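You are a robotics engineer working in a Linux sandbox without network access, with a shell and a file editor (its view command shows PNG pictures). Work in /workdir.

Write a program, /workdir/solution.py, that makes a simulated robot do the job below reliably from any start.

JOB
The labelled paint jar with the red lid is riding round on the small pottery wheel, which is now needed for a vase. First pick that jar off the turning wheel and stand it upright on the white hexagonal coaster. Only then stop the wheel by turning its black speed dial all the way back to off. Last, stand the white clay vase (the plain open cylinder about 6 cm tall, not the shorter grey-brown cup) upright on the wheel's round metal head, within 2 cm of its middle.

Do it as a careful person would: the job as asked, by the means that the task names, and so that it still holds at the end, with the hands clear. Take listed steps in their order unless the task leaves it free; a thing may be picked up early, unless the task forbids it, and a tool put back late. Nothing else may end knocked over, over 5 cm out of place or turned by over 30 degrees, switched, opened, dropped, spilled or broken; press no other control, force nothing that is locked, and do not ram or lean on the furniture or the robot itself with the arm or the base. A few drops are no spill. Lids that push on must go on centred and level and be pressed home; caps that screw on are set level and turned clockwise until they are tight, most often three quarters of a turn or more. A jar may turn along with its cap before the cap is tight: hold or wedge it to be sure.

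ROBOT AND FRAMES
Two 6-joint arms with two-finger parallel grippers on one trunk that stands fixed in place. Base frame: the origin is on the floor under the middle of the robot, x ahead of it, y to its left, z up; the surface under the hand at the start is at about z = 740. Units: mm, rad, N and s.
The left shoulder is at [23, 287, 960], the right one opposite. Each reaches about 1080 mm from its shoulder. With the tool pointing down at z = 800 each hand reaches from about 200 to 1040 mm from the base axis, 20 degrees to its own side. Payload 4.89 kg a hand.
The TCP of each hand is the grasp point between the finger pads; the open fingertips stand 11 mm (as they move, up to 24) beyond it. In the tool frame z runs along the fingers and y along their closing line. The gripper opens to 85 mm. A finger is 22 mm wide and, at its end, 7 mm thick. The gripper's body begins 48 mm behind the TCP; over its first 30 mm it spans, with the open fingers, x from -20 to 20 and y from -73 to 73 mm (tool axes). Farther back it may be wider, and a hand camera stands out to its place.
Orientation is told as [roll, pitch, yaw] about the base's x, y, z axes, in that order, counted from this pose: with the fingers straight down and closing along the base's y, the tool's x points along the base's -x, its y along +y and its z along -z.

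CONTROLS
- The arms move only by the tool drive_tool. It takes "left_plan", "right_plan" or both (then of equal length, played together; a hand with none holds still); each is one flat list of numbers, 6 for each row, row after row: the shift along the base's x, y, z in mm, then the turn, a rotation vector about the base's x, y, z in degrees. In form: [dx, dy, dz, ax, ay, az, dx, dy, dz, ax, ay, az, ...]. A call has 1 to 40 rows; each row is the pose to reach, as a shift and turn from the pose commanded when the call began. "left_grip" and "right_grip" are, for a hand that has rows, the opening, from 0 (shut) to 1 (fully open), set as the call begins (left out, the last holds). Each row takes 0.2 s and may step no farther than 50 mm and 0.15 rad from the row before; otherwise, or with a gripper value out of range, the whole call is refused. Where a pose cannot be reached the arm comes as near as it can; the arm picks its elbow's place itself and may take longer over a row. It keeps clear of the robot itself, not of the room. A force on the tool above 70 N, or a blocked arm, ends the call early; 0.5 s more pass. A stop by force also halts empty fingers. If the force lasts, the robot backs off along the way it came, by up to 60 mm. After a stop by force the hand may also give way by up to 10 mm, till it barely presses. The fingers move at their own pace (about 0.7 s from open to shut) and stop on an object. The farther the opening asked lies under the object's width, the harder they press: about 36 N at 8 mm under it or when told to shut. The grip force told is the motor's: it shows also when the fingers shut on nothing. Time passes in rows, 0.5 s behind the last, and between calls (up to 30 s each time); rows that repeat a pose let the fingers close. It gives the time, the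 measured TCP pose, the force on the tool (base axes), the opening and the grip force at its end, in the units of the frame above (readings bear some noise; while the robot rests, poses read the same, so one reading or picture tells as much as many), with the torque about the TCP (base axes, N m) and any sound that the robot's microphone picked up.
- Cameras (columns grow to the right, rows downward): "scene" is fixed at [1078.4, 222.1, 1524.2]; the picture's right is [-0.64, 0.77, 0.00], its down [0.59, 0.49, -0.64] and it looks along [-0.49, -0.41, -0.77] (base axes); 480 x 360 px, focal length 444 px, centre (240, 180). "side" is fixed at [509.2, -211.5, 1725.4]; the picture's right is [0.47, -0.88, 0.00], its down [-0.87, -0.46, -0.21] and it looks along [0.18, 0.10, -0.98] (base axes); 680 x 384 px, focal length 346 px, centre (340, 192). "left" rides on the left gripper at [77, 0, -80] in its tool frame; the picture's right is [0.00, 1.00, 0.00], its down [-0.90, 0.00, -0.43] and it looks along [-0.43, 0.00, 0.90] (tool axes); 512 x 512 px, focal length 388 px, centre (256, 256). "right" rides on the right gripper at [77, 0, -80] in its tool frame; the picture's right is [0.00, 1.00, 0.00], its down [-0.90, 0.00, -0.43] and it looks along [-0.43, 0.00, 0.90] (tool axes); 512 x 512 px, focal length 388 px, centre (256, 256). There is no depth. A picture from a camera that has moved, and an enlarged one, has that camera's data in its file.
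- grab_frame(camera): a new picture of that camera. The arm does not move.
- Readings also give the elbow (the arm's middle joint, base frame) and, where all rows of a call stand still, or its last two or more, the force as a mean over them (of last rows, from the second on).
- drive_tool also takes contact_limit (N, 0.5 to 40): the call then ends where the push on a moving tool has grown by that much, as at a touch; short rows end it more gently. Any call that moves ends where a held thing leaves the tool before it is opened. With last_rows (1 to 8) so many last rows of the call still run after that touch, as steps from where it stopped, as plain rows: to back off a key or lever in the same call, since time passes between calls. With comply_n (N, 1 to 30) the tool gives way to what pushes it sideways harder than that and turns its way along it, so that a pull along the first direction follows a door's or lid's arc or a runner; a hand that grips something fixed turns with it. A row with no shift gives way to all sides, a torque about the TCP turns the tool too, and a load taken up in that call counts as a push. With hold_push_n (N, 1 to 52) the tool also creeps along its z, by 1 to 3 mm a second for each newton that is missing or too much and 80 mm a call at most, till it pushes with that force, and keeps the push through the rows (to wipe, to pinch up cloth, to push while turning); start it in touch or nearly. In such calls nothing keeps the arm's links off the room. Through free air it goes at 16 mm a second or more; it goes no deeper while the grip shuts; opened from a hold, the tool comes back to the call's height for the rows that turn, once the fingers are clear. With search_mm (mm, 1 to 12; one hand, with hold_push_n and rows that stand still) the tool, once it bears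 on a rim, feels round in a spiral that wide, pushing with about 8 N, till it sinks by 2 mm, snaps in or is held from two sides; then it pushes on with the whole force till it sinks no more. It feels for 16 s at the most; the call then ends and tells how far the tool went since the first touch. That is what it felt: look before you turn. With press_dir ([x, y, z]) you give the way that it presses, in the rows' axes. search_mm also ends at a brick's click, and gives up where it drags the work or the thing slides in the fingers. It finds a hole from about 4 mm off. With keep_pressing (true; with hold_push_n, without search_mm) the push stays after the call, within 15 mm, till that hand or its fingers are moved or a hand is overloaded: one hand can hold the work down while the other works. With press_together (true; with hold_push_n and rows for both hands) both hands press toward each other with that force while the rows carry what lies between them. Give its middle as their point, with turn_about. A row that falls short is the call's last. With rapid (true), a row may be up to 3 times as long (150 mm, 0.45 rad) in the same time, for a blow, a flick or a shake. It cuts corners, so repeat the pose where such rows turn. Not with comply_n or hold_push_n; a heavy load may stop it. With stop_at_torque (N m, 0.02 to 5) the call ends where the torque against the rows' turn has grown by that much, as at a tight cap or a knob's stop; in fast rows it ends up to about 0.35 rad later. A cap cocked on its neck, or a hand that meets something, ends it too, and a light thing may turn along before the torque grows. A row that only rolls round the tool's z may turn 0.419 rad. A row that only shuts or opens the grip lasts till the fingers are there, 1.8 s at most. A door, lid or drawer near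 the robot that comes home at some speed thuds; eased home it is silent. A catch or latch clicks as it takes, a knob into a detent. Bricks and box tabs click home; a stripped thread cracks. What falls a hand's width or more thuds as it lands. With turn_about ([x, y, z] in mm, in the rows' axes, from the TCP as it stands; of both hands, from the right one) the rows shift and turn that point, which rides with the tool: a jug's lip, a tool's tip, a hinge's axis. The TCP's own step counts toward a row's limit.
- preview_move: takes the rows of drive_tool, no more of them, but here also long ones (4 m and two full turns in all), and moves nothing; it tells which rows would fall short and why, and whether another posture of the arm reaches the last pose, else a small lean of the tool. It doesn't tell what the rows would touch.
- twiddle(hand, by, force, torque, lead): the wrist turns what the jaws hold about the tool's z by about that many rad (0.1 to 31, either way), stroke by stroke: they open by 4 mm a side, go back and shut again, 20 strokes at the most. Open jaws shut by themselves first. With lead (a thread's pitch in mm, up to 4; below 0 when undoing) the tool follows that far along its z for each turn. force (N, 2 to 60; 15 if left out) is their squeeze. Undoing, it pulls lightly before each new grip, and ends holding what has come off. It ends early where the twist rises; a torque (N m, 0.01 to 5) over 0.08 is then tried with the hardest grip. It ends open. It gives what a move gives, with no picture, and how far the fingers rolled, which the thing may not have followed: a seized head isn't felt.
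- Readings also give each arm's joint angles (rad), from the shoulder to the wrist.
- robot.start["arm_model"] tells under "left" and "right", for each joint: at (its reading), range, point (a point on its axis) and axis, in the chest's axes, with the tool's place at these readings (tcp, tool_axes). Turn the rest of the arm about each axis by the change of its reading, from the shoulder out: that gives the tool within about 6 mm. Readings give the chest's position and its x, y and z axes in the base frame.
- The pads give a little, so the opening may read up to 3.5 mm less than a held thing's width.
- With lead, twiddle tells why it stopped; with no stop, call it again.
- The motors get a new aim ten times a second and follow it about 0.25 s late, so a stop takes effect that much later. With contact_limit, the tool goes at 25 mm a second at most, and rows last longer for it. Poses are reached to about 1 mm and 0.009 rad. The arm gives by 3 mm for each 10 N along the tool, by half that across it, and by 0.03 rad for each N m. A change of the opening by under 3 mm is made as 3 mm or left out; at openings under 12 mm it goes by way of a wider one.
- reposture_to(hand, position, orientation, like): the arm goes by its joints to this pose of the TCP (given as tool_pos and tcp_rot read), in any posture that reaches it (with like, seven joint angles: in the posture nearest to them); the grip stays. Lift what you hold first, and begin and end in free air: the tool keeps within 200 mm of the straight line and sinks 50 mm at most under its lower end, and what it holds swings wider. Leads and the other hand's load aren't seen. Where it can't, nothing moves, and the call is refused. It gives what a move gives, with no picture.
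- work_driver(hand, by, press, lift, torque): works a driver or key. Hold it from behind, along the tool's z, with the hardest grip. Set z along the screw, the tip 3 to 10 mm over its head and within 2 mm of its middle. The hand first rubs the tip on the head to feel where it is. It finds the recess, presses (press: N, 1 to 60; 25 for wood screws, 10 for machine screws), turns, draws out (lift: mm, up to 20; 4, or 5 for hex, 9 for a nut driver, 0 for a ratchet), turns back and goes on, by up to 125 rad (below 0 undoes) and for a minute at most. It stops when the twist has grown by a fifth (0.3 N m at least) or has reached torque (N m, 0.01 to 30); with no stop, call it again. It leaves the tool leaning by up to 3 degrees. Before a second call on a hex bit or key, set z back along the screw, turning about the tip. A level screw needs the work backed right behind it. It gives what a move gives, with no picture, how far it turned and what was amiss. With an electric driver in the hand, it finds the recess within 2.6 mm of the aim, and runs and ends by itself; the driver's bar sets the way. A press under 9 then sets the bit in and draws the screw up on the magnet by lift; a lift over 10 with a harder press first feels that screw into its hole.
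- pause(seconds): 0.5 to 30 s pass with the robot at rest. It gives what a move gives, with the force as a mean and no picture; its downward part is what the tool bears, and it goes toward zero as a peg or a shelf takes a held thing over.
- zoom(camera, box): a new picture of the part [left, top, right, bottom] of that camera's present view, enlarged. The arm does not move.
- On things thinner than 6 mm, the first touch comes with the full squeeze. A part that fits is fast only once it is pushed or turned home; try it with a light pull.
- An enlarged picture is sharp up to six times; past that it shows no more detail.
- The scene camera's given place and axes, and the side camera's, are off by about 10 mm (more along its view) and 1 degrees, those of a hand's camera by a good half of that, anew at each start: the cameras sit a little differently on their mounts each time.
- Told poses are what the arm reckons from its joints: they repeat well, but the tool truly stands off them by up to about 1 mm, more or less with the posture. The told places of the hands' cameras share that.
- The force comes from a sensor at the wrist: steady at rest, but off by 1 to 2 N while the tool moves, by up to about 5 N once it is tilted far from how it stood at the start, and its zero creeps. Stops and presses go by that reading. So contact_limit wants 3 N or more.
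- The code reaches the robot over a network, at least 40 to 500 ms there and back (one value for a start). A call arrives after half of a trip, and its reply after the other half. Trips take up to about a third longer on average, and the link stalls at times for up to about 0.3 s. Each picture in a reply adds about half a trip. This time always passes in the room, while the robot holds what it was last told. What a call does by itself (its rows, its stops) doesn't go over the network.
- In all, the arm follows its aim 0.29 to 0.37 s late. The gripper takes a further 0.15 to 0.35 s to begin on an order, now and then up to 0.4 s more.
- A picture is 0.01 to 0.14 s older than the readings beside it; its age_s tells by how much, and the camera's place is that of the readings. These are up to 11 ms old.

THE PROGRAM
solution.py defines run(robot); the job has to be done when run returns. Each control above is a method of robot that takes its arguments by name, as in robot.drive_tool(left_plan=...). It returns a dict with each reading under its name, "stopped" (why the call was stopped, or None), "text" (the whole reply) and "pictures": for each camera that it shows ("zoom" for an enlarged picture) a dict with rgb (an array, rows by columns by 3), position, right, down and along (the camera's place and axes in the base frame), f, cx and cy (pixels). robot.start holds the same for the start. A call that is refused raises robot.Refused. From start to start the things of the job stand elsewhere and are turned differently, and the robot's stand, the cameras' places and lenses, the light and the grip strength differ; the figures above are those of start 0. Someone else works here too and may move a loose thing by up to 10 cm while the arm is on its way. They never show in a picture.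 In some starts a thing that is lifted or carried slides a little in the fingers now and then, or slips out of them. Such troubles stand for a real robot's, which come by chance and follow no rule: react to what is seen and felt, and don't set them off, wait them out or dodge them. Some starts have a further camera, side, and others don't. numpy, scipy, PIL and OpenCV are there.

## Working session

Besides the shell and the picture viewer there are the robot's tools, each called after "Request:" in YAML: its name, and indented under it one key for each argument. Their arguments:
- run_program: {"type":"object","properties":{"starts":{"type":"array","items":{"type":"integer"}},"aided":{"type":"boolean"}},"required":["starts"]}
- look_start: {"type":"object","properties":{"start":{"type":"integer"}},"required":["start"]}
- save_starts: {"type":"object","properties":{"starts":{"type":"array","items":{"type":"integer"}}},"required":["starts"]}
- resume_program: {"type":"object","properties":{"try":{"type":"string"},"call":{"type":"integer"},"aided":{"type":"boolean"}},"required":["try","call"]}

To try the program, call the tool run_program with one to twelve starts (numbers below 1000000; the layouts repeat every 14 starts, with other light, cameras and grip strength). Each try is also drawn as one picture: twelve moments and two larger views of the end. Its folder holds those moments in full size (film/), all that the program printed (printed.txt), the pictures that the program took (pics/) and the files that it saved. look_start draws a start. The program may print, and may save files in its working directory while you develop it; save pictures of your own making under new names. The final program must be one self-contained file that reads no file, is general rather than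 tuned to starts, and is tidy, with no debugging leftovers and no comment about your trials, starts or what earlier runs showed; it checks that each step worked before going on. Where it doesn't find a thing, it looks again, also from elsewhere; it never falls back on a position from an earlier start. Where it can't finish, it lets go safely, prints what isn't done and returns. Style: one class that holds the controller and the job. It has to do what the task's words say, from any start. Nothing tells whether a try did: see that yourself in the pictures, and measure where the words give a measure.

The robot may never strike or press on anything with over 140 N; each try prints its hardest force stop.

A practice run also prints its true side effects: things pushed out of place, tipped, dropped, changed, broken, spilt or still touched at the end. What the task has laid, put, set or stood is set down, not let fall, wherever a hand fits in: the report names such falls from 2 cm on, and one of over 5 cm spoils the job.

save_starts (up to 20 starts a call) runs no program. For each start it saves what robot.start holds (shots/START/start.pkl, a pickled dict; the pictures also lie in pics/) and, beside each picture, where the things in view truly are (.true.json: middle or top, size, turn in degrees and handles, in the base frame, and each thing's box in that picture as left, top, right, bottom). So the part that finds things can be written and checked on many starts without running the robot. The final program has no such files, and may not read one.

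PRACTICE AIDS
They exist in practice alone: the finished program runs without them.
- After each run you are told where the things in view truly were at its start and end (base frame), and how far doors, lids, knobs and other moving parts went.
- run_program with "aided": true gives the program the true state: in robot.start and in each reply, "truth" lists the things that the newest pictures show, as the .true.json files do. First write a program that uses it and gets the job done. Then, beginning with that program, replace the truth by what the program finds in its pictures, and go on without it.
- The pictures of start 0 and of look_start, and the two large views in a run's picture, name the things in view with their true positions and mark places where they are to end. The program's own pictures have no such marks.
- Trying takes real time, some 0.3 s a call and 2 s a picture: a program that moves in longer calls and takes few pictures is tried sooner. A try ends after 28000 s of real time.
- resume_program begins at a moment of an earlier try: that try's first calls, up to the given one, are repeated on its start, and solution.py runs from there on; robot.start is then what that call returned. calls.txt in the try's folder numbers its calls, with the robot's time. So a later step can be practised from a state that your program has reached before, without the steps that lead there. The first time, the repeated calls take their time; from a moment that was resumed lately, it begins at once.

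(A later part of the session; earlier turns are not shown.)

```bash
cd /workdir; cat dev/show.sh; cat dev/tail.py; W=200 sh dev/show.sh 028_start62 | head -120
```

```text
#!/bin/sh
# show.sh run-dir [from-pattern] [to-pattern]
grep -v -e "TRUTH paper towel" -e "TRUTH art brush" -e "pause {" -e "grab_frame" -e "zoom {" /workdir/runs/$1/log.txt | sed -n "/${2:-.}/,/${3:-ZZZ}/p" | sed -e 's/ T \[[^]]*\]//' -e "s/'//g" -e 's/  */ /g' | cut -c1-${W:-200}

# ================= dev wrapper =================
import pickle, time, traceback, builtins
LOG=open('log.txt','w')
def print(*a):
    builtins.print(*a,file=LOG,flush=True)
    if str(a[0]).startswith(('RESULT','Traceback','Not done')): builtins.print(*a)
np.set_printoptions(suppress=True, precision=1, linewidth=200)
NAMES={'jar':'red paint jar','vase':'dry clay vase','coaster':'hexagonal clay coaster','dial':'wheel speed dial','wheel':'top of the wheel head'}
class Spy:
    def __init__(s,robot):
        s._r=robot; s.start=robot.start; s.Refused=robot.Refused; s.truth={}; s.n=0; s.note(robot.start)
    def note(s,o):
        for t in o.get('truth') or []:
            old=s.truth.get(t['name']); s.truth[t['name']]=t
            if old and t['name'] not in ('wheel head','red paint jar lid','paper towel','art brush') and ('centre' in t or 'top' in t):
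                a,b=(np.array(x.get('centre') or x.get('top')) for x in (old,t))
                W=s.truth.get('top of the wheel head')
                if t['name']=='red paint jar' and W and abs(b[2]-872)<2 and t.get('tilt',0)<2:
                    ra,rb=(apart(x,np.array(W['top'])) for x in (a,b))
                    if abs(ra-rb)>1.5 or rb<13: print(f'      TRUTH orbit {rb:.1f}')
                elif np.linalg.norm(a-b)>3 or abs(old.get('tilt',0)-t.get('tilt',0))>2 or abs(old.get('now',0)-t.get('now',0))>0.5:
                    print('      TRUTH',t['name'],b,'tilt',t.get('tilt'),'now',t.get('now'))
    def __getattr__(s,k):
        def call(**kw):
            o=getattr(s._r,k)(**kw); s.n+=1
            if k=='drive_tool':
                h='left' if 'left_plan' in kw else 'right'
                ex={a:round(b,2) for a,b in kw.items() if not a.endswith('plan')}
                R=Rotation.from_euler('xyz',o[h+'_tcp_rot']).as_matrix()@FINGERS_DOWN; az=wrap(bearing(R[:,1])-90); tl=np.degrees(np.arctan2(R[:,2]@heading(az),-R[2,2]))
                print(f"  #{s.n} t={o['time_s']:.1f} {h[0]} rows={len(kw[h+'_plan'])//6} {ex} ->",np.r_[o[h+'_tool_pos'],az,tl],'F',np.array(o[h+'_ft_force']),'T',[round(x,2) for x in o[h+'_torque']],'open',o[h+'_opening'],o[h+'_grip_force'],(o['stopped'] or '').split(';')[0],' '.join(l for l in o['text'].split('\n') if 'sound' in l.lower() or 'heard' in l.lower()))
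            else: print(f'  #{s.n}',k,kw)
            s.note(o); return o
        return call
class Dev(WheelJob):
    saved=[]
    def true(self,name):
        t=self.robot.truth.get(NAMES[name]); return None if t is None else np.array(t.get('centre') or t.get('top'))
    def __init__(self,robot):
        self.saved=[]; super().__init__(robot)
    def make_view(self,camera,picture):
        v=super().make_view(camera,picture); v['id']=len(self.saved)
        self.saved.append(dict(camera=camera,jpg=cv2.imencode('.png',picture['rgb'])[1],wood=self.wood[camera],searches=[],n=self.robot.n,held=getattr(self,'held',None),pose=self.pose(camera) if camera in HANDS else None,truth=dict(self.robot.truth),**{k:v[k] for k in('f','centre','place','axes')}))
        return v
    def search(self,view,name,cells,count=1):
        m=super().search(view,name,cells,max(count,2)); t=self.true(name)
        self.saved[view['id']]['searches'].append((name,cells.mean(0),np.ptp(cells[:,0])/2,m,t))
        print('    search',name,'z',round(m[0][1][2]) if m[0][1] is not None else 0,[(round(float(a),2),None if b is None else b[:2].round(1).tolist()) for a,b in m],'err',None if t is None or m[0][1] is None else (m[0][1]-t)[:2])
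        return m[:count]
    def search_body(self,views,name,*a):
        m=super().search_body(views,name,*a); t=self.true(name); print('    body',name,[v['id'] for v in views],round(float(m[0]),2),m[1],round(bearing(m[2])),m[2][2],'err',None if t is None else m[1]-t); return m
    def seat(self,view):
        r=super().seat(view); t=self.true(self.held); p=self.pose(self.hand)
        print('    seat',r,'err',None if t is None else np.array([heading(p[3]),UP])@(self.places[self.held]-t-[0,0,33.4 if self.held=='jar' else 31.5])); return r
    def pointer_angle(self,view,dial):
        a,c=super().pointer_angle(view,dial); print(f"    pointer to turn {wrap(bearing(self.places['wheel']-dial)+60-a):.1f} clarity {c:.2f}"); return a,c
    def calibrate(self,hand,picture):
        q=self.mounts[hand][2]; super().calibrate(hand,picture)
        if q!=self.mounts[hand][2]: print('    mount',hand,self.mounts[hand][0]-LENS_PLACE,round(self.mounts[hand][2],2))
def traced(name):
    def f(self,*a,**k):
        print(name,*[x for x in a if not isinstance(x,dict) and not callable(x)]); r=getattr(WheelJob,name)(self,*a,**k)
        if r is not None and not isinstance(r,dict): print('  =',name,r)
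        return r
    setattr(Dev,name,f)
for _n in ['find','read_dial','turn_dial','let_go','pick','set_down','stop_wheel','park','free_spot','transfer','stand_up','find_fallen','aim_jar']:
    if hasattr(WheelJob,_n): traced(_n)
def run(robot):
    j=Dev(Spy(robot))
    try: j.run()
    except Unfinished as e: print('Not done',e)
    except Exception: print(traceback.format_exc())
    pickle.dump(j.saved,open('views.pkl','wb'))
 mount left [ 4.1 -3.1 -10.8] 0.94
 mount right [ 5. -2. 1.5] 0.95
find vase
 search vase z 803 [(0.99, [503.5, 588.4]), (0.86, [251.5, 8.8]), (0.86, [852.2, 116.0])] err [ 4.5 -17.6]
 search vase z 803 [(0.76, [784.2, -13.5]), (0.57, [756.5, 213.2]), (0.57, [916.7, -201.7])] err [ 285.2 -619.5]
 search vase z 803 [(1.0, [499.4, 605.3]), (0.7, [756.6, 189.5]), (0.67, [602.3, 711.2])] err [ 0.4 -0.7]
park right
 #1 t=6.8 r rows=19 {right_grip: 1.0} -> [ 419.7 -480.1 1090.5 0. 0.1] F [-0.5 0.3 0.2] open 85.1 0.1 
 #2 t=9.8 l rows=11 {left_grip: 1.0} -> [ 491.6 598.4 1029.8 39.3 -3.1] F [ 0.9 -0.3 0.7] open 85.1 0.0 
 search vase z 803 [(1.0, [499.9, 606.2]), (0.49, [538.4, 614.5])] err [0.9 0.2]
find coaster
 search coaster z 747 [(0.99, [381.5, 369.5]), (0.85, [559.2, 194.4]), (0.84, [523.8, -551.8])] err [ 4.5 -25.5]
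 search coaster z 747 [(0.89, [552.7, 224.7]), (0.62, [889.8, 23.0]), (0.58, [697.2, 318.8])] err [ 175.7 -170.3]
 search coaster z 747 [(1.0, [377.9, 394.1]), (0.84, [551.8, 221.8]), (0.67, [552.6, 472.4])] err [ 0.9 -0.9]
 #5 t=17.1 l rows=9 {left_grip: 1.0} -> [ 367.7 390.9 1030.1 20. -5.7] F [ 0.8 -0.4 0.5] open 85.1 0.1 
 search coaster z 747 [(1.0, [378.3, 394.4]), (0.72, [548.9, 229.1])] err [ 1.3 -0.6]
find wheel
 search jar z 905 [(0.98, [692.5, 618.0]), (0.44, [598.7, 48.0]), (0.42, [960.6, 100.6])] err [-7.5 4. ]
 search jar z 905 [(0.34, [586.2, -65.5]), (0.23, [633.1, -94.1]), (0.23, [586.5, -22.4])] err [-113.8 -679.5]
 search jar z 905 [(0.98, [687.9, 634.5]), (0.49, [645.9, 627.4]), (0.22, [693.3, 670.2])] err [-12.1 20.5]
 #8 t=21.5 l rows=8 {left_grip: 1.0} -> [ 535.5 545.4 1029.9 30.5 35.8] F [-0.6 1.2 -0.6] open 85.1 0.0 
 search wheel z 842 [(0.9, [701.8, 630.9]), (0.55, [806.5, 712.5])] err [1.8 0.9]
read_dial
 #11 t=25.7 l rows=10 {left_grip: 1.0} -> [608.7 548.8 979.9 40.9 6.9] F [ 0.7 -0.2 -0.6] open 85.1 0.0 
 search dial z 792 [(0.98, [596.6, 630.2]), (0.64, [681.4, 731.5])] err [1.6 0.2]
 search dial z 792 [(0.98, [596.1, 629.9]), (0.98, [596.1, 629.8])] err [ 1.1 -0.1]
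 pointer to turn 61.4 clarity 1.20
 = read_dial 61.44264822129088
find wheel
 #15 t=29.5 l rows=8 {left_grip: 1.0} -> [722.6 643.2 962. 29.4 -5.9] F [ 1.2 -0.8 0.7] open 85.1 0.0 
 search wheel z 842 [(0.9, [701.1, 629.5]), (0.48, [800.6, 654.9])] err [ 1.1 -0.5]
transfer jar coaster
 #18 t=32.8 l rows=6 {left_grip: 1.0} -> [ 722. 641.1 1025.9 29.8 -6. ] F [ 1.3 -0.7 0.1] open 85.1 0.1 
 search jar z 905 [(1.0, [686.9, 637.6]), (0.21, [685.7, 689.2])] err [0.9 0.6]
pick jar left [701.1 629.5 876.4 29.6 40. ]
 #21 t=37.5 l rows=12 {left_grip: 1.0} -> [666.3 609.9 946.2 29.7 39.8] F [ 0.1 0.6 -0.4] open 85.1 0.0 
 search wheel z 842 [(0.85, [700.4, 630.9]), (0.62, [701.0, 626.1])] err [0.4 0.9]
 #24 t=43.4 l rows=19 {contact_limit: 8, left_grip: 0.93} -> [647.8 599.6 876.2 29.2 40.1] F [ 0.3 0.6 -0.7] open 79.2 0.0 
 #25 t=52.2 l rows=40 {contact_limit: 8} -> [657.5 605.3 876.2 29.2 40.1] F [ 0.3 1. -0.6] open 79.2 0.0 
 #26 t=60.8 l rows=39 {contact_limit: 8} -> [668.1 611. 876. 29.2 40.1] F [ 0.1 0.9 -0.7] open 79.2 0.0 
 #27 t=69.4 l rows=39 {contact_limit: 8} -> [677.8 617.4 876.1 29.7 40.1] F [ 0.1 -0.5 -0.5] open 79.2 0.0 
 TRUTH orbit 14.3
 #28 t=78.0 l rows=39 {contact_limit: 8} -> [688.3 623. 875.9 29.7 40.1] F [-0.3 1.2 -1.2] open 79.2 0.0 
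 TRUTH orbit 12.1
 #29 t=86.5 l rows=39 {contact_limit: 8} -> [698.1 628.9 875.8 29.7 40.1] F [-0.5 0.8 -0.8] open 79.2 0.1 
 TRUTH orbit 11.3
 #30 t=89.2 l rows=3 {left_grip: 0.0} -> [698. 628.9 876. 29.8 40. ] F [-0.1 0.6 -1.1] open 52.8 33.0 
 TRUTH orbit 12.5
 #31 t=91.2 l rows=5 {} -> [698.1 629. 906. 29.7 39.7] F [ 0.1 1.1 -1. ] open 31.2 2.1 stopped in row 5 (left hand): the held thing left the tool 
 TRUTH red paint jar [726. 525. 861.] tilt 50 now None
let_go
 #32 t=94.1 l rows=3 {left_grip: 1.0} -> [698.1 628.9 906.1 29.7 39.7] F [ 0.3 0.8 -0.9] open 84.8 0.1 
 TRUTH red paint jar [768. 415. 770.] tilt 0 now None
 #33 t=96.7 l rows=9 {} -> [663. 608.6 976.1 29.8 39.7] F [ 0.2 1.2 -1.1] open 84.8 0.1 
 = pick False
 #34 t=99.9 l rows=12 {left_grip: 1.0} -> [ 707.3 650.8 1025.5 30.6 -5.9] F [ 0.7 -0.6 0.1] open 84.8 0.1 
 search jar z 803 [(0.23, [749.8, 805.5]), (0.22, [821.7, 761.3])] err [-18.2 390.5]
find_fallen jar [686.9 637.6 905.4]
 body jar [13] 0.54 [718.9 741.6 771.7] 30 0.0 err [-49.1 326.6 1.7]
 #37 t=105.4 l rows=8 {left_grip: 1.0} -> [ 608.3 676.7 1000.1 30.1 21.8] F [ 0.8 0.7 -0.7] open 84.8 0.1 
 #40 t=110.6 l rows=16 {left_grip: 1.0} -> [801.3 643.5 999.2 129.8 22.2] F [-0.9 -0.9 -0.1] open 84.8 0.0 
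 body jar [14, 15] 0.32 [714.1 727.2 762.1] 30 0.0 err [-53.9 312.2 -7.9]
 #43 t=116.5 l rows=17 {left_grip: 1.0} -> [ 566. 532.9 1030.4 40.8 47.8] F [ 0.3 1.3 -1. ] open 84.8 0.0 
 search jar z 803 [(0.17, [712.6, 783.2]), (0.09, [723.1, 509.3])] err [-55.4 368.2]
find_fallen jar [686.9 637.6 905.4]
 body jar [16] 0.46 [758.9 825.6 771.7] -90 0.0 err [ -9.1 410.6 1.7]
 #46 t=123.6 l rows=18 {left_grip: 1.0} -> [694.3 936.5 999.6 -59.9 22.3] F [1.6 0. 0. ] open 84.8 0.1 
 #49 t=130.1 l rows=22 {left_grip: 1.0} -> [ 758.9 697.4 1000.3 90.1 22.2] F [-0.7 0.1 -0.4] open 84.8 0.2 
 body jar [17, 18] 0.4 [758.9 849.6 762.1] 0 1.0 err [ -9.1 434.6 -7.9]
park left
 #52 t=136.3 l rows=19 {left_grip: 1.0} -> [ 419.7 479.6 1089.6 0.1 -0.3] F [1.1 0.9 0.2] open 84.8 0.0 
 search jar z 803 [(0.99, [777.8, 393.9]), (0.49, [619.0, -150.0]), (0.48, [757.3, -31.1])] err [ 9.8 -21.1]
 #55 t=141.3 l rows=12 {left_grip: 1.0} -> [ 674.7 378.2 1030. 8.3 17.8] F [ 0.5 1.2 -0.8] open 84.8 0.0 
 search jar z 803 [(0.99, [769.3, 414.8]), (0.33, [730.8, 411.1])] err [ 1.3 -0.2]
pick jar left [769.3 414.8 774.4 10.5 40. ]
 #58 t=145.8 l rows=11 {left_grip: 1.0} -> [729.6 407.5 844.7 10.7 40.3] F [ 1.2 1.1 -0.5] open 84.8 0.2 
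 TRUTH water jug [833. 342. 812.] tilt 0 now None
 body jar [21] 0.95 [769.3 414.8 770.2] 0 1.0 err [ 1.3 -0.2 0.2]
 #61 t=150.4 l rows=13 {contact_limit: 8, left_grip: 1.0} -> [769.4 414.7 813.4 10.2 39.8] F [-1.2 0.6 -0.7] open 84.8 0.6 
 TRUTH red paint jar [772. 422. 770.] tilt 1 now None
 TRUTH water jug [836. 345. 812.] tilt 0 now None
 #62 t=153.2 l rows=10 {contact_limit: 8} -> [769.7 414.6 773.6 10.5 40.2] F [ 0.5 1.1 -1.1] open 84.8 0.1 
 #63 t=159.4 l rows=3 {left_grip: 0.0} -> [769.7 415.4 775.5 11.1 40.4] F [1.4 1.2 2.6] open 59.5 33.8 
 TRUTH red paint jar [786. 423. 771.] tilt 2 now None
 TRUTH water jug [788. 314. 813.] tilt 0 now None
 #64 t=161.2 l rows=5 {} -> [770. 414.7 802.3 10.9 40.2] F [ 2.4 1.9 -5.6] open 61.1 33.8 
 TRUTH red paint jar [787. 423. 799.] tilt 6 now None
 TRUTH water jug [774. 308. 824.] tilt 12 now None
 = pick True
set_down jar [378.3 394.4 781.4 65.2 40. ]
 #65 t=166.2 l rows=21 {} -> [378. 394.8 832.4 65.1 39.6] F [-0.9 -0.5 -0.8] open 49.9 33.3 
 TRUTH red paint jar [389. 422. 827.] tilt 14 now None
aim_jar [378.3 394.4 781.4 65.2 40. ]
 seat [ 0. 29.] err [-29.2 1.1]
 search coaster z 747 [(0.99, [376.8, 394.5]), (0.32, [350.6, 511.4])] err [-0.2 -0.5]
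 = aim_jar [376.8 394.5 781.4 65.3 40. ]
 #68 t=170.7 l rows=12 {contact_limit: 6} -> [376.5 394.7 793.4 65.1 40.1] F [-1. 0.1 -1.1] open 49.9 33.3 
 TRUTH red paint jar [388. 422. 788.] tilt 13 now None
 #69 t=173.1 l rows=38 {contact_limit: 4} -> [376.5 394. 785.1 65. 40.4] F [-0.9 0.1 1.4] open 49.9 32.7 stopped in row 9 (left hand): the force on the tool changed by as much as was asked 
 TRUTH red paint jar [388. 421. 780.] tilt 13 now None
let_go
 #70 t=175.1 l rows=3 {left_grip: 1.0} -> [376.5 394. 785.1 65. 40.4] F [-0.8 0.7 -0.2] open 84.8 0.0 
 TRUTH red paint jar [392. 418. 777.] tilt 2 now None
 #71 t=177.7 l rows=9 {} -> [359.6 358.2 854.4 65. 40.4] F [-0.8 0.9 -0.8] open 85.1 0.1 
 #72 t=181.5 l rows=15 {left_grip: 1.0} -> [392.7 399.6 960.5 20.5 -6.2] F [ 1. 0. -0.2] open 84.8 0.1 
 search jar z 810 [(0.99, [392.8, 417.2]), (0.13, [439.0, 440.3])] err [ 0.8 -0.8]
 search coaster z 747 [(1.0, [377.7, 394.9]), (0.39, [397.9, 486.7])] err [ 0.7 -0.1]
pick jar left [392.8 417.2 781.4 68.3 40. ]
 #75 t=187.2 l rows=15 {left_grip: 1.0} -> [378.3 380.2 851.4 67.9 40.2] F [-0.4 0.6 -0.3] open 84.8 0.1 
 body jar [24] 0.93 [392.8 417.2 778.7] 0 1.0 err [ 0.8 -0.8 1.7]
 #78 t=191.6 l rows=12 {contact_limit: 8, left_grip: 1.0} -> [392.8 416.8 821.7 68.4 40.1] F [-1.2 0. 0. ] open 84.8 0.1 
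 #79 t=194.6 l rows=11 {contact_limit: 8} -> [393. 417.3 780.9 68.4 40.1] F [-1.1 0.3 0.2] open 84.8 0.1 
 #80 t=196.6 l rows=3 {left_grip: 0.0} -> [392.9 417.3 780.9 68.4 39.9] F [-1.3 0.3 -0.2] open 54.1 33.5 
 #81 t=198.4 l rows=5 {} -> [393. 417.5 810.6 68.4 39.9] F [-1.1 1.1 -1.9] open 54.1 32.8 
 TRUTH red paint jar [393. 418. 806.] tilt 2 now None
 = pick True
set_down jar [377.7 394.9 781.4 65.3 40. ]
aim_jar [377.7 394.9 781.4 65.3 40. ]
 seat [ 3.5 29. ] err [3. 0.2]
 search coaster z 747 [(0.82, [376.7, 394.6]), (0.36, [464.9, 491.9])] err [-0.3 -0.4]
```

```bash
cd /workdir; W=170 sh dev/show.sh 028_start60 'pick jar' | grep -v "^ body\|^ search coaster" | head -230
```

```text
pick jar right [975.1 -84.8 876.4 12.2 40. ]
park left
 #21 t=37.6 l rows=24 {left_grip: 1.0} -> [ 419.1 480.1 1090.3 -0.1 -0. ] F [-0.4 -0.3 0. ] open 85.2 0.0 
 #22 t=43.2 r rows=24 {right_grip: 1.0} -> [936.2 -93.1 946.8 12.4 39.7] F [ 0.5 -0.8 1.2] open 85.2 0.1 
 search wheel z 842 [(0.86, [975.5, -85.2]), (0.67, [972.8, -89.1])] err [-0.5 -0.2]
 #25 t=49.1 r rows=19 {contact_limit: 8, right_grip: 0.93} -> [916.7 -98.2 875.5 11.9 40.2] F [ 0. -0.8 1. ] open 79.2 0.0 
 #26 t=57.8 r rows=39 {contact_limit: 8} -> [927.1 -95.4 876. 11.9 40.4] F [ 0. -0.9 0.9] open 79.2 0.1 
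 #27 t=66.3 r rows=39 {contact_limit: 8} -> [938.6 -92.3 876.6 11.9 40.4] F [-0.3 -0.9 0.8] open 79.2 0.1 
 #28 t=74.9 r rows=39 {contact_limit: 8} -> [950.3 -89.7 876.4 12.4 40.4] F [ 0. -0.8 0.9] open 79.2 0.2 
 TRUTH orbit 14.1
 #29 t=83.2 r rows=38 {contact_limit: 8} -> [961.2 -87.6 876.8 12.4 40.4] F [-0.3 -1.3 0.8] open 79.2 0.1 
 TRUTH orbit 12.6
 #30 t=91.5 r rows=38 {contact_limit: 8} -> [972.4 -85.4 876.7 12.4 40.4] F [ 0.1 -0.7 0.5] open 79.2 0.0 
 TRUTH orbit 12.2
 #31 t=93.4 r rows=3 {right_grip: 0.0} -> [972.4 -85.3 877. 12.5 40.2] F [ 0. -0.5 1.1] open 52.8 31.5 
 TRUTH orbit 14.3
 #32 t=96.0 r rows=5 {} -> [972.8 -85.1 907.7 12.5 40.3] F [ 0.4 -0.3 3.3] open 50.4 30.9 
 TRUTH red paint jar [992. -79. 873.] tilt 5 now None
 #33 t=97.7 r rows=22 {contact_limit: 4} -> [971.7 -84.5 907.4 12.6 40.6] F [ 0.4 -0.2 2.4] open 50.4 31.5 stopped in row 5 (right hand): the force on the tool changed by
let_go
 #34 t=99.6 r rows=3 {right_grip: 1.0} -> [971.8 -84.5 907.5 12.6 40.2] F [ 0.2 -0.4 0.9] open 85.2 0.1 
 TRUTH red paint jar [1018. 137. 785.] tilt 90 now None
 #35 t=102.1 r rows=9 {} -> [933.1 -94.5 976.9 12.6 40. ] F [ 0. -0.6 0.7] open 85.2 0.0 
 TRUTH red paint jar [1019. 138. 785.] tilt 93 now None
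 = pick False
 #36 t=104.5 r rows=8 {right_grip: 1.0} -> [ 935. -104.7 1025.7 11.5 21.1] F [ 0. -0.1 0.5] open 85.2 0.0 
 search jar z 803 [(0.25, [1124.7, -24.2]), (0.24, [1014.2, -94.4])] err [ 105.7 -162.2]
find_fallen jar [969.7 -98.9 905.4]
 #39 t=110.0 r rows=9 {right_grip: 1.0} -> [ 891.6 2.1 1000. 44.9 22. ] F [-0.1 -0.4 0.4] open 85.2 0.0 
park right
 #42 t=116.8 r rows=23 {right_grip: 1.0} -> [ 419.7 -479.8 1089.5 0.1 -0.2] F [0.6 0.2 0. ] open 85.2 0.0 
 #43 t=121.8 l rows=21 {left_grip: 1.0} -> [943.3 234.6 999.3 -74.9 24.8] F [-0.7 -0.3 1. ] open 85.2 0.1 
park left
 #46 t=130.1 l rows=21 {left_grip: 1.0} -> [ 420.1 479.9 1090.2 -0.1 0.4] F [-0.4 -0.3 0.6] open 85.2 0.1 
 search jar z 803 [(0.44, [390.7, -579.8]), (0.43, [572.0, -596.8]), (0.4, [541.2, -571.3])] err [-628.3 -717.8]
park left
 #49 t=133.4 l rows=3 {left_grip: 1.0} -> [ 420.2 480. 1090.2 -0.1 0. ] F [-0.2 -0.5 -0.1] open 85.2 0.0 
 #50 t=135.8 r rows=8 {right_grip: 1.0} -> [ 401.4 -400.5 1030.3 -20.1 -6. ] F [-0.2 -0.1 0.1] open 85.2 0.1 
 search jar z 803 [(0.29, [329.2, -568.2]), (0.24, [249.8, -478.0])] err [-689.8 -706.2]
 #53 t=139.5 r rows=8 {right_grip: 1.0} -> [ 401.1 -179.6 1030.1 16.6 -6. ] F [-0.4 -0.5 0.1] open 85.2 0.0 
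 search jar z 803 [(0.21, [308.4, -87.9]), (0.17, [358.7, -39.2])] err [-710.6 -225.9]
 #56 t=143.3 r rows=8 {right_grip: 1.0} -> [ 401.1 41.2 1030.1 39.9 -5.9] F [-0.2 -0.1 0. ] open 85.2 0.0 
 search jar z 803 [(0.19, [507.2, 160.0]), (0.16, [478.4, 199.4])] err [-511.8 22. ]
park right
 #59 t=149.3 r rows=19 {right_grip: 1.0} -> [ 419.5 -480. 1089. 0.4 -0.1] F [-0.2 0.4 0.1] open 85.2 0.1 
 #60 t=152.2 l rows=11 {left_grip: 1.0} -> [ 401.3 260.6 1030. -4.1 -5.9] F [ 0. -0.6 0.5] open 85.2 0.1 
 search jar z 803 [(0.12, [429.9, 369.3]), (0.11, [394.0, 376.8])] err [-589.1 231.3]
 #63 t=156.0 l rows=8 {left_grip: 1.0} -> [ 401. 480.8 1030.1 32.8 -6.3] F [-0.2 -0.6 0.2] open 85.2 0.1 
 search jar z 803 [(0.12, [441.5, 496.2]), (0.12, [484.2, 477.8])] err [-577.5 358.2]
 #66 t=159.6 l rows=7 {left_grip: 1.0} -> [ 381.2 670.7 1029.6 57.4 3.2] F [-0.3 -0.9 0.5] open 85.2 0.0 
 search jar z 803 [(0.13, [398.1, 640.0]), (0.12, [438.5, 618.3])] err [-620.9 502. ]
 #69 t=163.0 l rows=6 {left_grip: 1.0} -> [ 496.8 600.3 1030.6 39.1 27. ] F [-1.2 -0.6 0.1] open 85.2 0.0 
 search jar z 803 [(0.12, [514.5, 643.2]), (0.11, [547.2, 665.8])] err [-504.5 505.2]
 #72 t=166.6 l rows=7 {left_grip: 1.0} -> [ 610. 476.3 1029.7 19.9 -3. ] F [-0.1 -0.2 0.4] open 85.2 0.1 
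 search jar z 803 [(0.12, [638.3, 476.9]), (0.12, [556.1, 519.6])] err [-380.7 338.9]
 #75 t=170.4 l rows=8 {left_grip: 1.0} -> [ 621.7 260.1 1029.6 -2.6 -6.2] F [-0.7 -0.3 0.7] open 85.2 0.1 
 search jar z 803 [(0.13, [581.3, 340.5]), (0.12, [592.9, 370.6])] err [-437.7 202.5]
 #78 t=174.3 l rows=8 {left_grip: 1.0} -> [ 621.2 39.3 1030.1 -23.1 -6.1] F [0.3 0.1 0.4] open 85.2 0.1 
 search jar z 803 [(0.12, [568.1, 179.7]), (0.11, [588.9, 210.5])] err [-450.9 41.7]
find_fallen jar [620. 40. 0.]
 #81 t=179.8 l rows=8 {left_grip: 1.0} -> [ 611.6 -173.9 1029.9 -37.4 -2.9] F [-0.3 -0.4 0.5] open 85.2 0.1 
 search jar z 803 [(0.01, [548.7, -124.8]), (0.01, [574.1, -102.6])] err [-470.3 -262.8]
find_fallen jar [ 620. -180. 0.]
park left
 #84 t=188.2 l rows=23 {left_grip: 1.0} -> [ 419.5 480.1 1090.3 0. -0.1] F [-1. -0.5 0.7] open 85.2 0.0 
 #85 t=191.2 r rows=11 {right_grip: 1.0} -> [ 622.2 -400.3 1030.5 -11.9 -6. ] F [-0.3 0. -0.3] open 85.2 0.1 
 search jar z 803 [(0.25, [492.4, -554.2]), (0.11, [744.3, -230.9])] err [-526.6 -692.1]
 #88 t=194.8 r rows=7 {right_grip: 1.0} -> [ 662.1 -373.9 1029.8 -8.5 29.9] F [-0.1 0.1 0.4] open 85.2 0.1 
 search jar z 803 [(0.1, [722.1, -357.0]), (0.1, [735.5, -230.7])] err [-296.9 -495. ]
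find_fallen jar [ 840. -400. 0.]
 #91 t=200.5 r rows=8 {right_grip: 1.0} -> [ 751.3 -191.4 1029.6 7.9 15.2] F [0.1 0. 0.5] open 85.2 0.0 
 search jar z 905 [(0.13, [982.8, -123.8]), (0.11, [997.9, -203.4])] err [ -36.2 -261.8]
find_fallen jar [ 840. -180. 0.]
 #94 t=208.0 r rows=14 {right_grip: 1.0} -> [918. -76.4 999.9 75. 25. ] F [-0.3 -1.1 -0.7] open 85.2 0.0 
park right
 #97 t=214.8 r rows=23 {right_grip: 1.0} -> [ 419.7 -479.5 1089.6 -0.1 0.2] F [-0.2 0.3 -0.3] open 85.2 0.0 
 #98 t=219.9 l rows=22 {left_grip: 1.0} -> [920.7 110.6 999.6 -74.7 22. ] F [-1.2 -0.5 0.7] open 85.2 0.0 
 #101 t=225.0 l rows=12 {left_grip: 1.0} -> [ 768.4 61.6 1030.5 -17.4 12.3] F [-0.5 -0.4 0.7] open 85.2 0.1 
 search jar z 803 [(0.47, [987.8, 114.6]), (0.44, [1001.5, 150.0])] err [-31.2 -23.4]
find_fallen jar [840. 40. 0.]
 #104 t=232.0 l rows=12 {left_grip: 1.0} -> [971.8 259.9 999.7 -60.1 21.9] F [-0.7 -0.4 0.6] open 85.2 0.1 
 #107 t=237.1 l rows=15 {left_grip: 1.0} -> [908.9 74.7 999.8 29.8 25. ] F [-0.9 -0.3 0.1] open 85.2 0.1 
 = find_fallen (array([1024.2, 139.4, 777.7]), array([0.5, 0.9, 0. ]))
stand_up jar [1024.2 139.4 777.7] [0.5 0.9 0. ]
free_spot jar
 #110 t=243.9 l rows=10 {left_grip: 1.0} -> [ 871.6 161. 1030.3 -8.7 2.8] F [-0.5 -0.7 0. ] open 85.2 0.1 
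 #113 t=246.8 l rows=4 {left_grip: 1.0} -> [ 840.8 118.1 1029.8 -12.2 -0.2] F [-0.8 -0.7 -0.1] open 85.2 0.2 
 = free_spot [863. 113.8 803.4]
 #116 t=251.7 l rows=14 {} -> [1024.1 139.9 854.5 -28.4 35.2] F [-1.1 -0.4 0.7] open 85.2 0.1 
 #117 t=253.9 l rows=7 {contact_limit: 8, left_grip: 0.96} -> [1024.3 139.3 829.7 -28.4 35.2] F [-1.8 -0.1 0.7] open 81.2 0.0 
 #118 t=257.0 l rows=12 {contact_limit: 8} -> [1024.6 139.2 784.9 -29. 34.7] F [-1.7 0.2 0.7] open 81.2 0.1 
 #119 t=263.1 l rows=3 {left_grip: 0.0} -> [1024.5 139.1 785.1 -29. 34.7] F [-1.6 0. 0.3] open 64.0 31.6 
 #120 t=264.9 l rows=5 {} -> [1024.3 138.9 814.3 -29. 34.7] F [-1.3 -0.4 -1.1] open 64.0 31.8 
 TRUTH red paint jar [1019. 140. 813.] tilt 92 now None
set_down jar [863. 113.8 774. -21.9 35. ]
 #121 t=268.6 l rows=15 {} -> [862.3 114.4 824.3 -21.7 35.1] F [-1.4 -0.2 -0.3] open 64.0 31.6 
 TRUTH red paint jar [857. 115. 823.] tilt 92 now None
 #122 t=271.8 l rows=12 {contact_limit: 6} -> [863.6 113.5 786.4 -21.7 35.1] F [-1.6 0. -0.7] open 64.0 31.9 
 TRUTH red paint jar [859. 114. 785.] tilt 92 now None
 #123 t=275.6 l rows=38 {contact_limit: 4} -> [863.4 113.7 767.3 -21.7 34.7] F [-1.6 -0.6 0.1] open 64.0 31.8 stopped in row 16 (left hand): the force on the tool changed
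 TRUTH red paint jar [858. 114. 766.] tilt 92 now None
let_go
 #124 t=277.7 l rows=3 {left_grip: 1.0} -> [863.4 113.8 767.4 -22.2 34.7] F [-1.8 -0.3 0.3] open 84.8 0.0 
 #125 t=280.2 l rows=9 {} -> [825.9 129.1 837.3 -22.2 34.7] F [-1.4 0. 0. ] open 84.8 0.0 
 #126 t=283.4 l rows=12 {left_grip: 1.0} -> [863.6 113.4 959.6 -11.9 0.2] F [-0.8 -0.3 0.1] open 84.8 0.1 
 search jar z 803 [(0.57, [846.9, 126.1]), (0.18, [888.3, 142.9])] err [-11.1 11.1]
find_fallen jar [863.4 113.7 803.4]
 #129 t=290.2 l rows=16 {left_grip: 1.0} -> [ 801.2 1.2 1000.3 65. 21.9] F [-0.7 -0.7 0.2] open 84.8 0.1 
 #132 t=297.3 l rows=25 {left_grip: 1.0} -> [ 889.3 241.8 999.7 -105.2 21.8] F [-0.4 -0.2 1.1] open 84.8 0.0 
 = find_fallen (array([857.8, 113.7, 762.7]), array([0.4, 0.9, 0. ]))
stand_up jar [857.8 113.7 762.7] [0.4 0.9 0. ]
free_spot jar
 #135 t=306.5 l rows=18 {left_grip: 1.0} -> [ 929.3 243.7 1029.7 -2.6 9.5] F [-1.2 -0.7 0.2] open 84.8 0.0 
 #138 t=309.4 l rows=4 {left_grip: 1.0} -> [ 901. 202.7 1030.7 -5.5 5.6] F [-0.7 -0.9 0.3] open 84.8 0.2 
 #141 t=313.7 l rows=11 {left_grip: 1.0} -> [ 693.3 -56.4 1029.9 -27.3 -5.9] F [-0.3 -0.2 0. ] open 84.8 0.0 
 = free_spot [692.4 -55. 803.4]
 #144 t=320.6 l rows=23 {} -> [859. 116.5 839.6 66.7 -54.9] F [ 0.3 -0.2 2.2] open 84.8 0.2 
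 #145 t=322.8 l rows=7 {contact_limit: 8, left_grip: 0.85} -> [858.9 116.4 815.1 66.6 -55.1] F [ 0.2 -0.4 2.2] open 72.0 0.0 
 #146 t=325.9 l rows=12 {contact_limit: 8} -> [858.9 116.3 769.7 66.7 -54.8] F [ 0.5 -0.4 2.2] open 72.0 0.0 
 #147 t=327.8 l rows=3 {left_grip: 0.0} -> [858.9 116.3 769.7 66.7 -54.8] F [ 0.3 -0.4 2.3] open 52.4 31.7 
 #148 t=329.5 l rows=5 {} -> [858.7 116.2 799. 66.6 -55.1] F [ 0.2 -0.1 1.1] open 52.4 31.3 
 TRUTH red paint jar [858. 114. 795.] tilt 92 now None
set_down jar [692.4 -55. 774.4 -27.2 35. ]
 #149 t=332.2 l rows=29 {} -> [834.5 94.5 924.9 54.6 -43.3] F [ 0.4 -0.3 2. ] open 0.0 24.5 stopped in row 8 (left hand): the held thing left the tool heard: thud
 TRUTH red paint jar [825. 30. 767.] tilt 93 now None
let_go
 #150 t=334.3 l rows=3 {left_grip: 1.0} -> [834.3 94.5 925. 54.6 -43.3] F [ 0.1 -0.3 1.7] open 85.2 0.0 
 #151 t=336.8 l rows=9 {} -> [807.1 63.3 995. 54.6 -43.3] F [ 0.5 -0.1 1.6] open 85.2 0.0 
 #152 t=340.6 l rows=15 {left_grip: 1.0} -> [842.3 92.6 960.4 -13.7 -2.9] F [-0.1 -0.4 0.2] open 85.2 0.1 
 search jar z 803 [(0.68, [816.9, 26.4]), (0.39, [826.2, 68.9])] err [-8.1 -3.6]
find_fallen jar [834.5 94.5 803.4]
park left
 #155 t=348.5 l rows=22 {left_grip: 1.0} -> [ 420.6 479.8 1089.6 0.1 0.1] F [-0.4 -0.6 0.6] open 85.2 0.0 
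 #156 t=353.3 r rows=20 {right_grip: 1.0} -> [ 826.6 -105.6 999.8 90.1 22.1] F [-0.4 -1.2 -0.4] open 85.2 0.0 
park right
 #159 t=359.4 r rows=20 {right_grip: 1.0} -> [ 419.2 -480. 1090.2 -0.2 -0.1] F [-0.1 -0.4 -0.1] open 85.2 0.1 
 #160 t=364.2 l rows=20 {left_grip: 1.0} -> [826. 150.8 999.8 -90. 21.6] F [-0.5 -0.3 1.1] open 85.2 0.0 
 = find_fallen (array([826.1, 28.3, 762.3]), array([-0.2, -1. , 0. ]))
stand_up jar [826.1 28.3 762.3] [-0.2 -1. 0. ]
free_spot jar
 #163 t=372.2 l rows=16 {left_grip: 1.0} -> [ 871.4 161.2 1029.9 -8.7 3.2] F [-0.7 -0.5 0.1] open 85.2 0.1 
 #166 t=376.3 l rows=10 {left_grip: 1.0} -> [ 693.3 -55.7 1030.6 -26.8 -5.9] F [-0.2 -0.5 0.3] open 85.2 0.1 
 = free_spot [692.4 -55. 803.4]
 #169 t=380.9 l rows=12 {} -> [826.5 28.1 839.5 -11.1 5. ] F [-0.9 -0.7 0.3] open 85.2 0.0 
 #170 t=383.2 l rows=8 {contact_limit: 8, left_grip: 0.96} -> [826.6 28.3 813.8 -10.6 4.9] F [-0.9 -0.8 0.3] open 81.2 0.1 
 #171 t=386.2 l rows=11 {contact_limit: 8} -> [825.2 28.4 769.5 -10.5 5.2] F [-0.7 -0.7 0.6] open 81.2 0.1 
 #172 t=392.3 l rows=3 {left_grip: 0.0} -> [825.4 28.3 770.1 -10.5 5.3] F [-1.1 -0.6 3.1] open 66.0 31.4 
let_go
 #173 t=394.0 l rows=3 {left_grip: 1.0} -> [825.4 28.2 769. -10.5 5.3] F [-0.9 -1.1 0. ] open 84.8 0.1 
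 #174 t=396.6 l rows=9 {} -> [786.5 35.3 839.4 -10.5 4.9] F [-0.1 -0.5 -0.3] open 84.8 0.1 
 #175 t=399.1 l rows=9 {left_grip: 1.0} -> [821.5 29.8 959.7 -18.4 -0. ] F [-0.8 -0.8 0.1] open 84.8 0.1 
 search jar z 803 [(0.47, [823.8, 25.9]), (0.33, [786.0, 26.7])] err [-1.2 -3.1]
find_fallen jar [826.1 28.3 789.3]
 #178 t=406.0 l rows=16 {left_grip: 1.0} -> [ 855.2 152.4 999.6 -104.8 22.2] F [-0.3 -0.9 0.5] open 84.8 0.1 
 #181 t=412.9 l rows=24 {left_grip: 1.0} -> [ 748.7 -76.8 1000.3 54.5 21.9] F [-0.6 -0.5 0. ] open 84.8 0.1 
 = find_fallen (array([827.7, 26.9, 762.9]), array([-0.2, -1. , 0. ]))
stand_up jar [827.7 26.9 762.9] [-0.2 -1. 0. ]
free_spot jar
 #184 t=419.9 l rows=13 {left_grip: 1.0} -> [ 871.4 161.7 1029.5 -8.5 3. ] F [-0.9 -0.4 0.4] open 84.8 0.1 
 #187 t=424.0 l rows=10 {left_grip: 1.0} -> [ 693.7 -55.8 1030.5 -27.2 -6.1] F [-0.2 -0.6 0.3] open 84.8 0.1 
 = free_spot [692.4 -55. 803.4]
 #190 t=428.6 l rows=12 {} -> [827.1 26.7 839.7 -11.4 5.1] F [-0.6 -0.5 0.2] open 84.8 0.0 
 #191 t=430.7 l rows=7 {contact_limit: 8, left_grip: 0.96} -> [827.7 26.9 814.9 -11.4 5.1] F [-0.6 -0.9 0.5] open 82.0 0.0 
 #192 t=433.9 l rows=12 {contact_limit: 8} -> [827.7 27. 769.7 -11.4 4.8] F [-0.8 -0.5 0.4] open 82.0 0.0 
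 #193 t=440.0 l rows=3 {left_grip: 0.0} -> [827.8 27. 770.2 -11.4 4.8] F [-0.4 -0.1 0.8] open 65.7 31.7 
let_go
 #194 t=441.7 l rows=3 {left_grip: 1.0} -> [827.8 27. 770.1 -11.4 4.8] F [-0.6 -0.5 0.6] open 85.2 0.1 
 #195 t=444.3 l rows=9 {} -> [788.4 34.7 840.5 -11.4 4.8] F [-0.3 -0.8 0.5] open 85.2 0.0 
 #196 t=446.6 l rows=8 {left_grip: 1.0} -> [824.1 28.7 959.7 -18.2 0.1] F [-0.8 -0.4 0.5] open 85.2 0.1 
 search jar z 803 [(0.48, [815.7, 21.7]), (0.25, [827.9, 65.1])] err [-10.3 -6.3]
find_fallen jar [827.7 26.9 789.9]
 #199 t=453.9 l rows=17 {left_grip: 1.0} -> [ 856.5 150.7 999.8 -105. 22.2] F [-0.4 -0.8 1. ] open 85.2 0.0 
 #202 t=460.8 l rows=24 {left_grip: 1.0} -> [750.2 -78.7 999.7 54.7 22. ] F [-0.5 -0.7 0.5] open 85.2 0.0 
 = find_fallen (array([827.1, 25.1, 763.3]), array([-0.2, -1. , 0. ]))
stand_up jar [827.1 25.1 763.3] [-0.2 -1. 0. ]
free_spot jar
 #205 t=468.1 l rows=16 {left_grip: 1.0} -> [ 693.7 -55.4 1030.3 -27. -6.2] F [-0.6 -0.7 0.4] open 85.2 0.1 
 = free_spot [692.4 -55. 803.4]
 #208 t=472.7 l rows=12 {} -> [827. 25.8 840.4 -14. -5. ] F [-0.2 -0.5 0.3] open 85.2 0.1 
 #209 t=475.1 l rows=8 {contact_limit: 8, left_grip: 0.96} -> [827.5 24.7 815.5 -14. -5. ] F [-0.1 -0.5 0.4] open 81.2 0.1 
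 #210 t=478.2 l rows=12 {contact_limit: 8} -> [827.2 25.1 770.3 -14. -5. ] F [ 0.2 -0.2 0.5] open 81.2 0.0 
 #211 t=484.3 l rows=3 {left_grip: 0.0} -> [827.3 25.2 770.7 -14. -5. ] F [ 0. -0.3 3.2] open 64.7 31.9 
 #212 t=486.1 l rows=5 {} -> [826.6 25.4 799.7 -14. -4.9] F [-0.3 -0.4 -1.1] open 64.7 31.5 
 TRUTH red paint jar [824. 27. 795.] tilt 91 now None
set_down jar [692.4 -55. 774. -37.2 -5. ]
 #213 t=489.8 l rows=15 {} -> [692.7 -55.1 823.8 -37.2 -5.1] F [-0.9 -0.4 -0.4] open 64.7 31.7 
 TRUTH red paint jar [692. -52. 819.] tilt 92 now None
 #214 t=492.8 l rows=11 {contact_limit: 6} -> [692.2 -55.3 785.7 -37.2 -5.1] F [-0.1 -0.3 -0.5] open 64.7 31.5 
 TRUTH red paint jar [691. -53. 781.] tilt 92 now None
 #215 t=496.2 l rows=38 {contact_limit: 4} -> [691.9 -55.5 770.5 -37.2 -5.3] F [ 0.1 -0.5 0.8] open 64.7 32.3 stopped in row 14 (left hand): the force on the tool changed
 TRUTH red paint jar [691. -53. 766.] tilt 91 now None
let_go
 #216 t=497.9 l rows=3 {left_grip: 1.0} -> [691.9 -55.5 770.5 -37.2 -5.3] F [ 0. -0.5 0.4] open 85.2 0.1 
 #217 t=500.5 l rows=9 {} -> [661. -30.8 840.5 -37.2 -5.1] F [-0.2 0. 0.6] open 85.2 0.0 
 #218 t=502.9 l rows=8 {left_grip: 1.0} -> [705.2 -64. 959.4 -27.3 -5.9] F [-0.3 0.1 0.3] open 85.2 0.0 
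 search jar z 803 [(0.53, [690.3, -59.4]), (0.37, [661.1, -34.3])] err [-0.7 -6.4]
find_fallen jar [691.9 -55.5 803.4]
 #221 t=510.7 l rows=18 {left_grip: 1.0} -> [ 756.6 56.3 1000.6 -119.9 22.2] F [-0.5 -0.7 0.7] open 85.2 0.2 
 #224 t=518.0 l rows=26 {left_grip: 1.0} -> [ 627.8 -166.5 999.8 59.6 22.1] F [-0.4 0. 0. ] open 85.2 0.0 
 = find_fallen (array([694.1, -50.1, 762.1]), array([-0.6, -0.8, 0. ]))
stand_up jar [694.1 -50.1 762.1] [-0.6 -0.8 0. ]
free_spot jar
 #227 t=528.7 l rows=17 {left_grip: 1.0} -> [ 930. 243.2 1029.3 -2.5 8.8] F [-1.3 -0.6 -0.3] open 85.2 0.1 
 #230 t=531.6 l rows=4 {left_grip: 1.0} -> [ 900.6 203.2 1030.6 -5.4 5.9] F [-0.7 -0.3 0.1] open 85.2 0.0 
 #233 t=534.6 l rows=4 {left_grip: 1.0} -> [ 871. 160.7 1029.8 -8.6 3.2] F [-1. 0.1 0.4] open 85.2 0.0 
 #236 t=537.5 l rows=4 {left_grip: 1.0} -> [ 841. 118.3 1030.4 -12.1 -0.2] F [-0.5 0. 0.5] open 85.2 0.2 
 = free_spot [863. 113.8 803.4]
 #239 t=545.2 l rows=25 {} -> [ 692.4 -52.1 839.1 -126.6 -54.9] F [-1.2 0. 0.2] open 85.2 0.0 
 #240 t=547.6 l rows=8 {contact_limit: 8, left_grip: 0.85} -> [ 692.6 -52.2 814.5 -126.6 -54.9] F [-1. -0.5 0.4] open 72.4 0.0 
 #241 t=550.7 l rows=12 {contact_limit: 8} -> [ 692.2 -52.2 768.9 -126.6 -54.9] F [-1.1 -0.7 0.6] open 72.4 0.1 
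 #242 t=552.6 l rows=3 {left_grip: 0.0} -> [ 692.2 -52.3 769. -126.3 -55.1] F [-0.9 -0.6 0.4] open 52.0 31.6 
 #243 t=554.4 l rows=5 {} -> [ 692.1 -52.2 798.4 -126.2 -55.1] F [-0.8 -0.6 -1.2] open 52.0 31.8 
 TRUTH red paint jar [692. -53. 796.] tilt 91 now None
set_down jar [863. 113.8 774.4 -11.9 35. ]
 #244 t=561.4 l rows=31 {} -> [863.2 113.6 824.8 -12. 35.2] F [-1.6 -0.7 -0.3] open 52.0 31.1 
 TRUTH red paint jar [867. 113. 826.] tilt 3 now None
 #245 t=564.5 l rows=12 {contact_limit: 6} -> [863.2 113.8 786.4 -11.9 34.8] F [-1.4 -0.6 -0.7] open 52.0 31.5 
 TRUTH red paint jar [867. 113. 788.] tilt 3 now None
 #246 t=568.0 l rows=38 {contact_limit: 4} -> [863.2 113.6 769.9 -12. 34.9] F [-1.8 -0.6 1.1] open 52.0 31.2 stopped in row 14 (left hand): the force on the tool changed 
 TRUTH red paint jar [867. 113. 771.] tilt 3 now None
let_go
 #247 t=569.9 l rows=3 {left_grip: 1.0} -> [863.2 113.6 769.9 -11.9 34.9] F [-1.8 -0.7 0.6] open 85.2 0.0 
 TRUTH red paint jar [865. 113. 770.] tilt 0 now None
 #248 t=572.5 l rows=9 {} -> [823.6 122.2 839.8 -11.9 34.9] F [-1.5 -0.7 0.3] open 85.2 0.1 
 #249 t=575.6 l rows=12 {left_grip: 1.0} -> [863.7 113.1 959.7 -11.9 0.1] F [-0.8 0. -0.2] open 85.2 0.0 
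 search jar z 803 [(0.99, [864.0, 113.1]), (0.21, [826.9, 119.0])] err [-1. 0.1]
pick jar left [864. 113.1 774.4 -11.9 40. ]
 #252 t=580.5 l rows=12 {left_grip: 1.0} -> [824.7 121.6 843.7 -11.9 39.7] F [-1.7 -0.3 0.3] open 85.2 0.1 
 #255 t=585.1 l rows=12 {contact_limit: 8, left_grip: 1.0} -> [863.3 113. 815.7 -11.9 40.3] F [-1.9 -0.4 0.2] open 85.2 0.1 
 #256 t=588.0 l rows=11 {contact_limit: 8} -> [864.2 113.2 774.9 -11.9 39.9] F [-2.1 -0.2 0.7] open 85.2 0.0 
```

```bash
cd /workdir; cat dev/ev.py; cat dev/rec.py; ls runs | wc -l; ls runs | tr '\n' ' '
```

```text
import sys,re,glob
for pat in sys.argv[1:]:
  for d in sorted(glob.glob(f'/workdir/runs/{pat}'),key=lambda d:int(d.split('start')[1].split('_')[0])):
    out=[];L=open(d+'/log.txt').read().split('\n'); began=False
    for l in L:
        l=re.sub(r' +',' ',l.strip())
        if l.startswith('pick '): out.append('| '+l.split()[1]+l.split()[2][0].upper()+str(round(float(l.replace(']',' ').split()[-1])))); began=True
        elif l.startswith('= pick False'): out.append('FAIL')
        elif l.startswith('seat'): out.append(re.sub(r'\[ ','[',l[5:]).replace(' err ','e'))
        elif 'left the tool' in l: out.append('DROP'+l.split()[0])
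        elif 'thud' in l: out.append('THUD')
        elif l.startswith('find') and began: out.append(l.split()[0]+':'+l.split()[1])
        elif l.startswith(('free_spot','stand_up','turn_dial')): out.append(l.split()[0])
        elif l.startswith(('Not done','Traceback')): out.append(l)
        elif 'TRUTH hexag' in l: out.append('coaster-moved')
        elif 'stopped in' in l and 'as much as was asked' not in l: out.append('STOP('+l.split('hand):')[-1][:40]+')')
    print(d.split('/')[-1],' '.join(out))
import sys,re,glob
for pat in sys.argv[1:]:
  for d in sorted(glob.glob(f'/workdir/runs/{pat}'),key=lambda d:int(d.split('start')[1].split('_')[0])):
    print('==',d.split('/')[-1]); out=[]; last=None
    for l in open(d+'/log.txt'):
        l=re.sub(r' +',' ',l.strip()).replace('[ ','[')
        if l.startswith('INJECT'): print(' '.join(out)); out=[l]
        elif 'left the tool' in l: out.append('DROP'+l.split()[0])
        elif l.startswith('body'): last=l
        elif l.startswith('= find_fallen'): out.append('F:'+last[last.index(']')+2:]); last=None
        elif l.startswith('find_fallen') and last: out.append('nf'+last.split('] ')[1][:4]); last=None
        elif l.startswith('stand_up'): out.append('STAND')
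        elif l.startswith('pick'): out.append('pick')
        elif l.startswith('= pick False'): out.append('FAIL')
        elif l.startswith('set_down'): out.append('set'+re.sub(r'\.\d?','',l[l.index('['):]))
        elif 'contact_limit\': 8' in l and 'stopped' in l: out.append('BLOCKED'+l.split()[0])
        elif l.startswith(('RESULT','Not done','Traceback')): out.append(l)
        elif l.startswith('TRUTH') and not re.match('TRUTH (orbit|red paint jar|dry clay vase|wheel speed|art brush|paper towel)',l): out.append('MOVED '+l[6:].split(' tilt')[0])
        elif 'stopped in' in l and 'as much as was asked' not in l and 'torque' not in l: out.append('STOP'+l.split()[0])
    print(' '.join(out))
106
002_start2 003_start10 003_start2 003_start4 003_start5 006_start2 007_start0 007_start1 007_start13 007_start2 007_start3 007_start5 008_start0 008_start1 008_start13 008_start2 009_start10 009_start11 009_start12 009_start3 009_start4 009_start5 009_start6 009_start7 009_start8 009_start9 010_start8 011_start8 012_start14 012_start16 012_start18 012_start19 012_start24 012_start25 013_start10 013_start4 013_start5 014_start10 014_start4 014_start5 014_start6 015_start10 015_start11 015_start2 015_start4 015_start5 015_start6 016_start16 016_start18 016_start19 016_start20 016_start25 016_start26 017_start14 017_start16 017_start18 017_start19 017_start20 017_start25 017_start26 018_start28 018_start29 018_start30 018_start41 019_start31 019_start32 019_start33 019_start34 019_start35 019_start36 019_start41 020_start33 021_start37 021_start38 021_start39 021_start40 022_start37 022_start38 022_start39 022_start40 023_start42 023_start43 023_start44 023_start45 023_start46 023_start47 024_start44 025_start43 025_start44 025_start48 025_start49 025_start50 025_start55 026_start44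 026_start47 026_start48 026_start50 027_start44 027_start45 028_start56 028_start57 028_start58 028_start59 028_start60 028_start61 028_start62 
```

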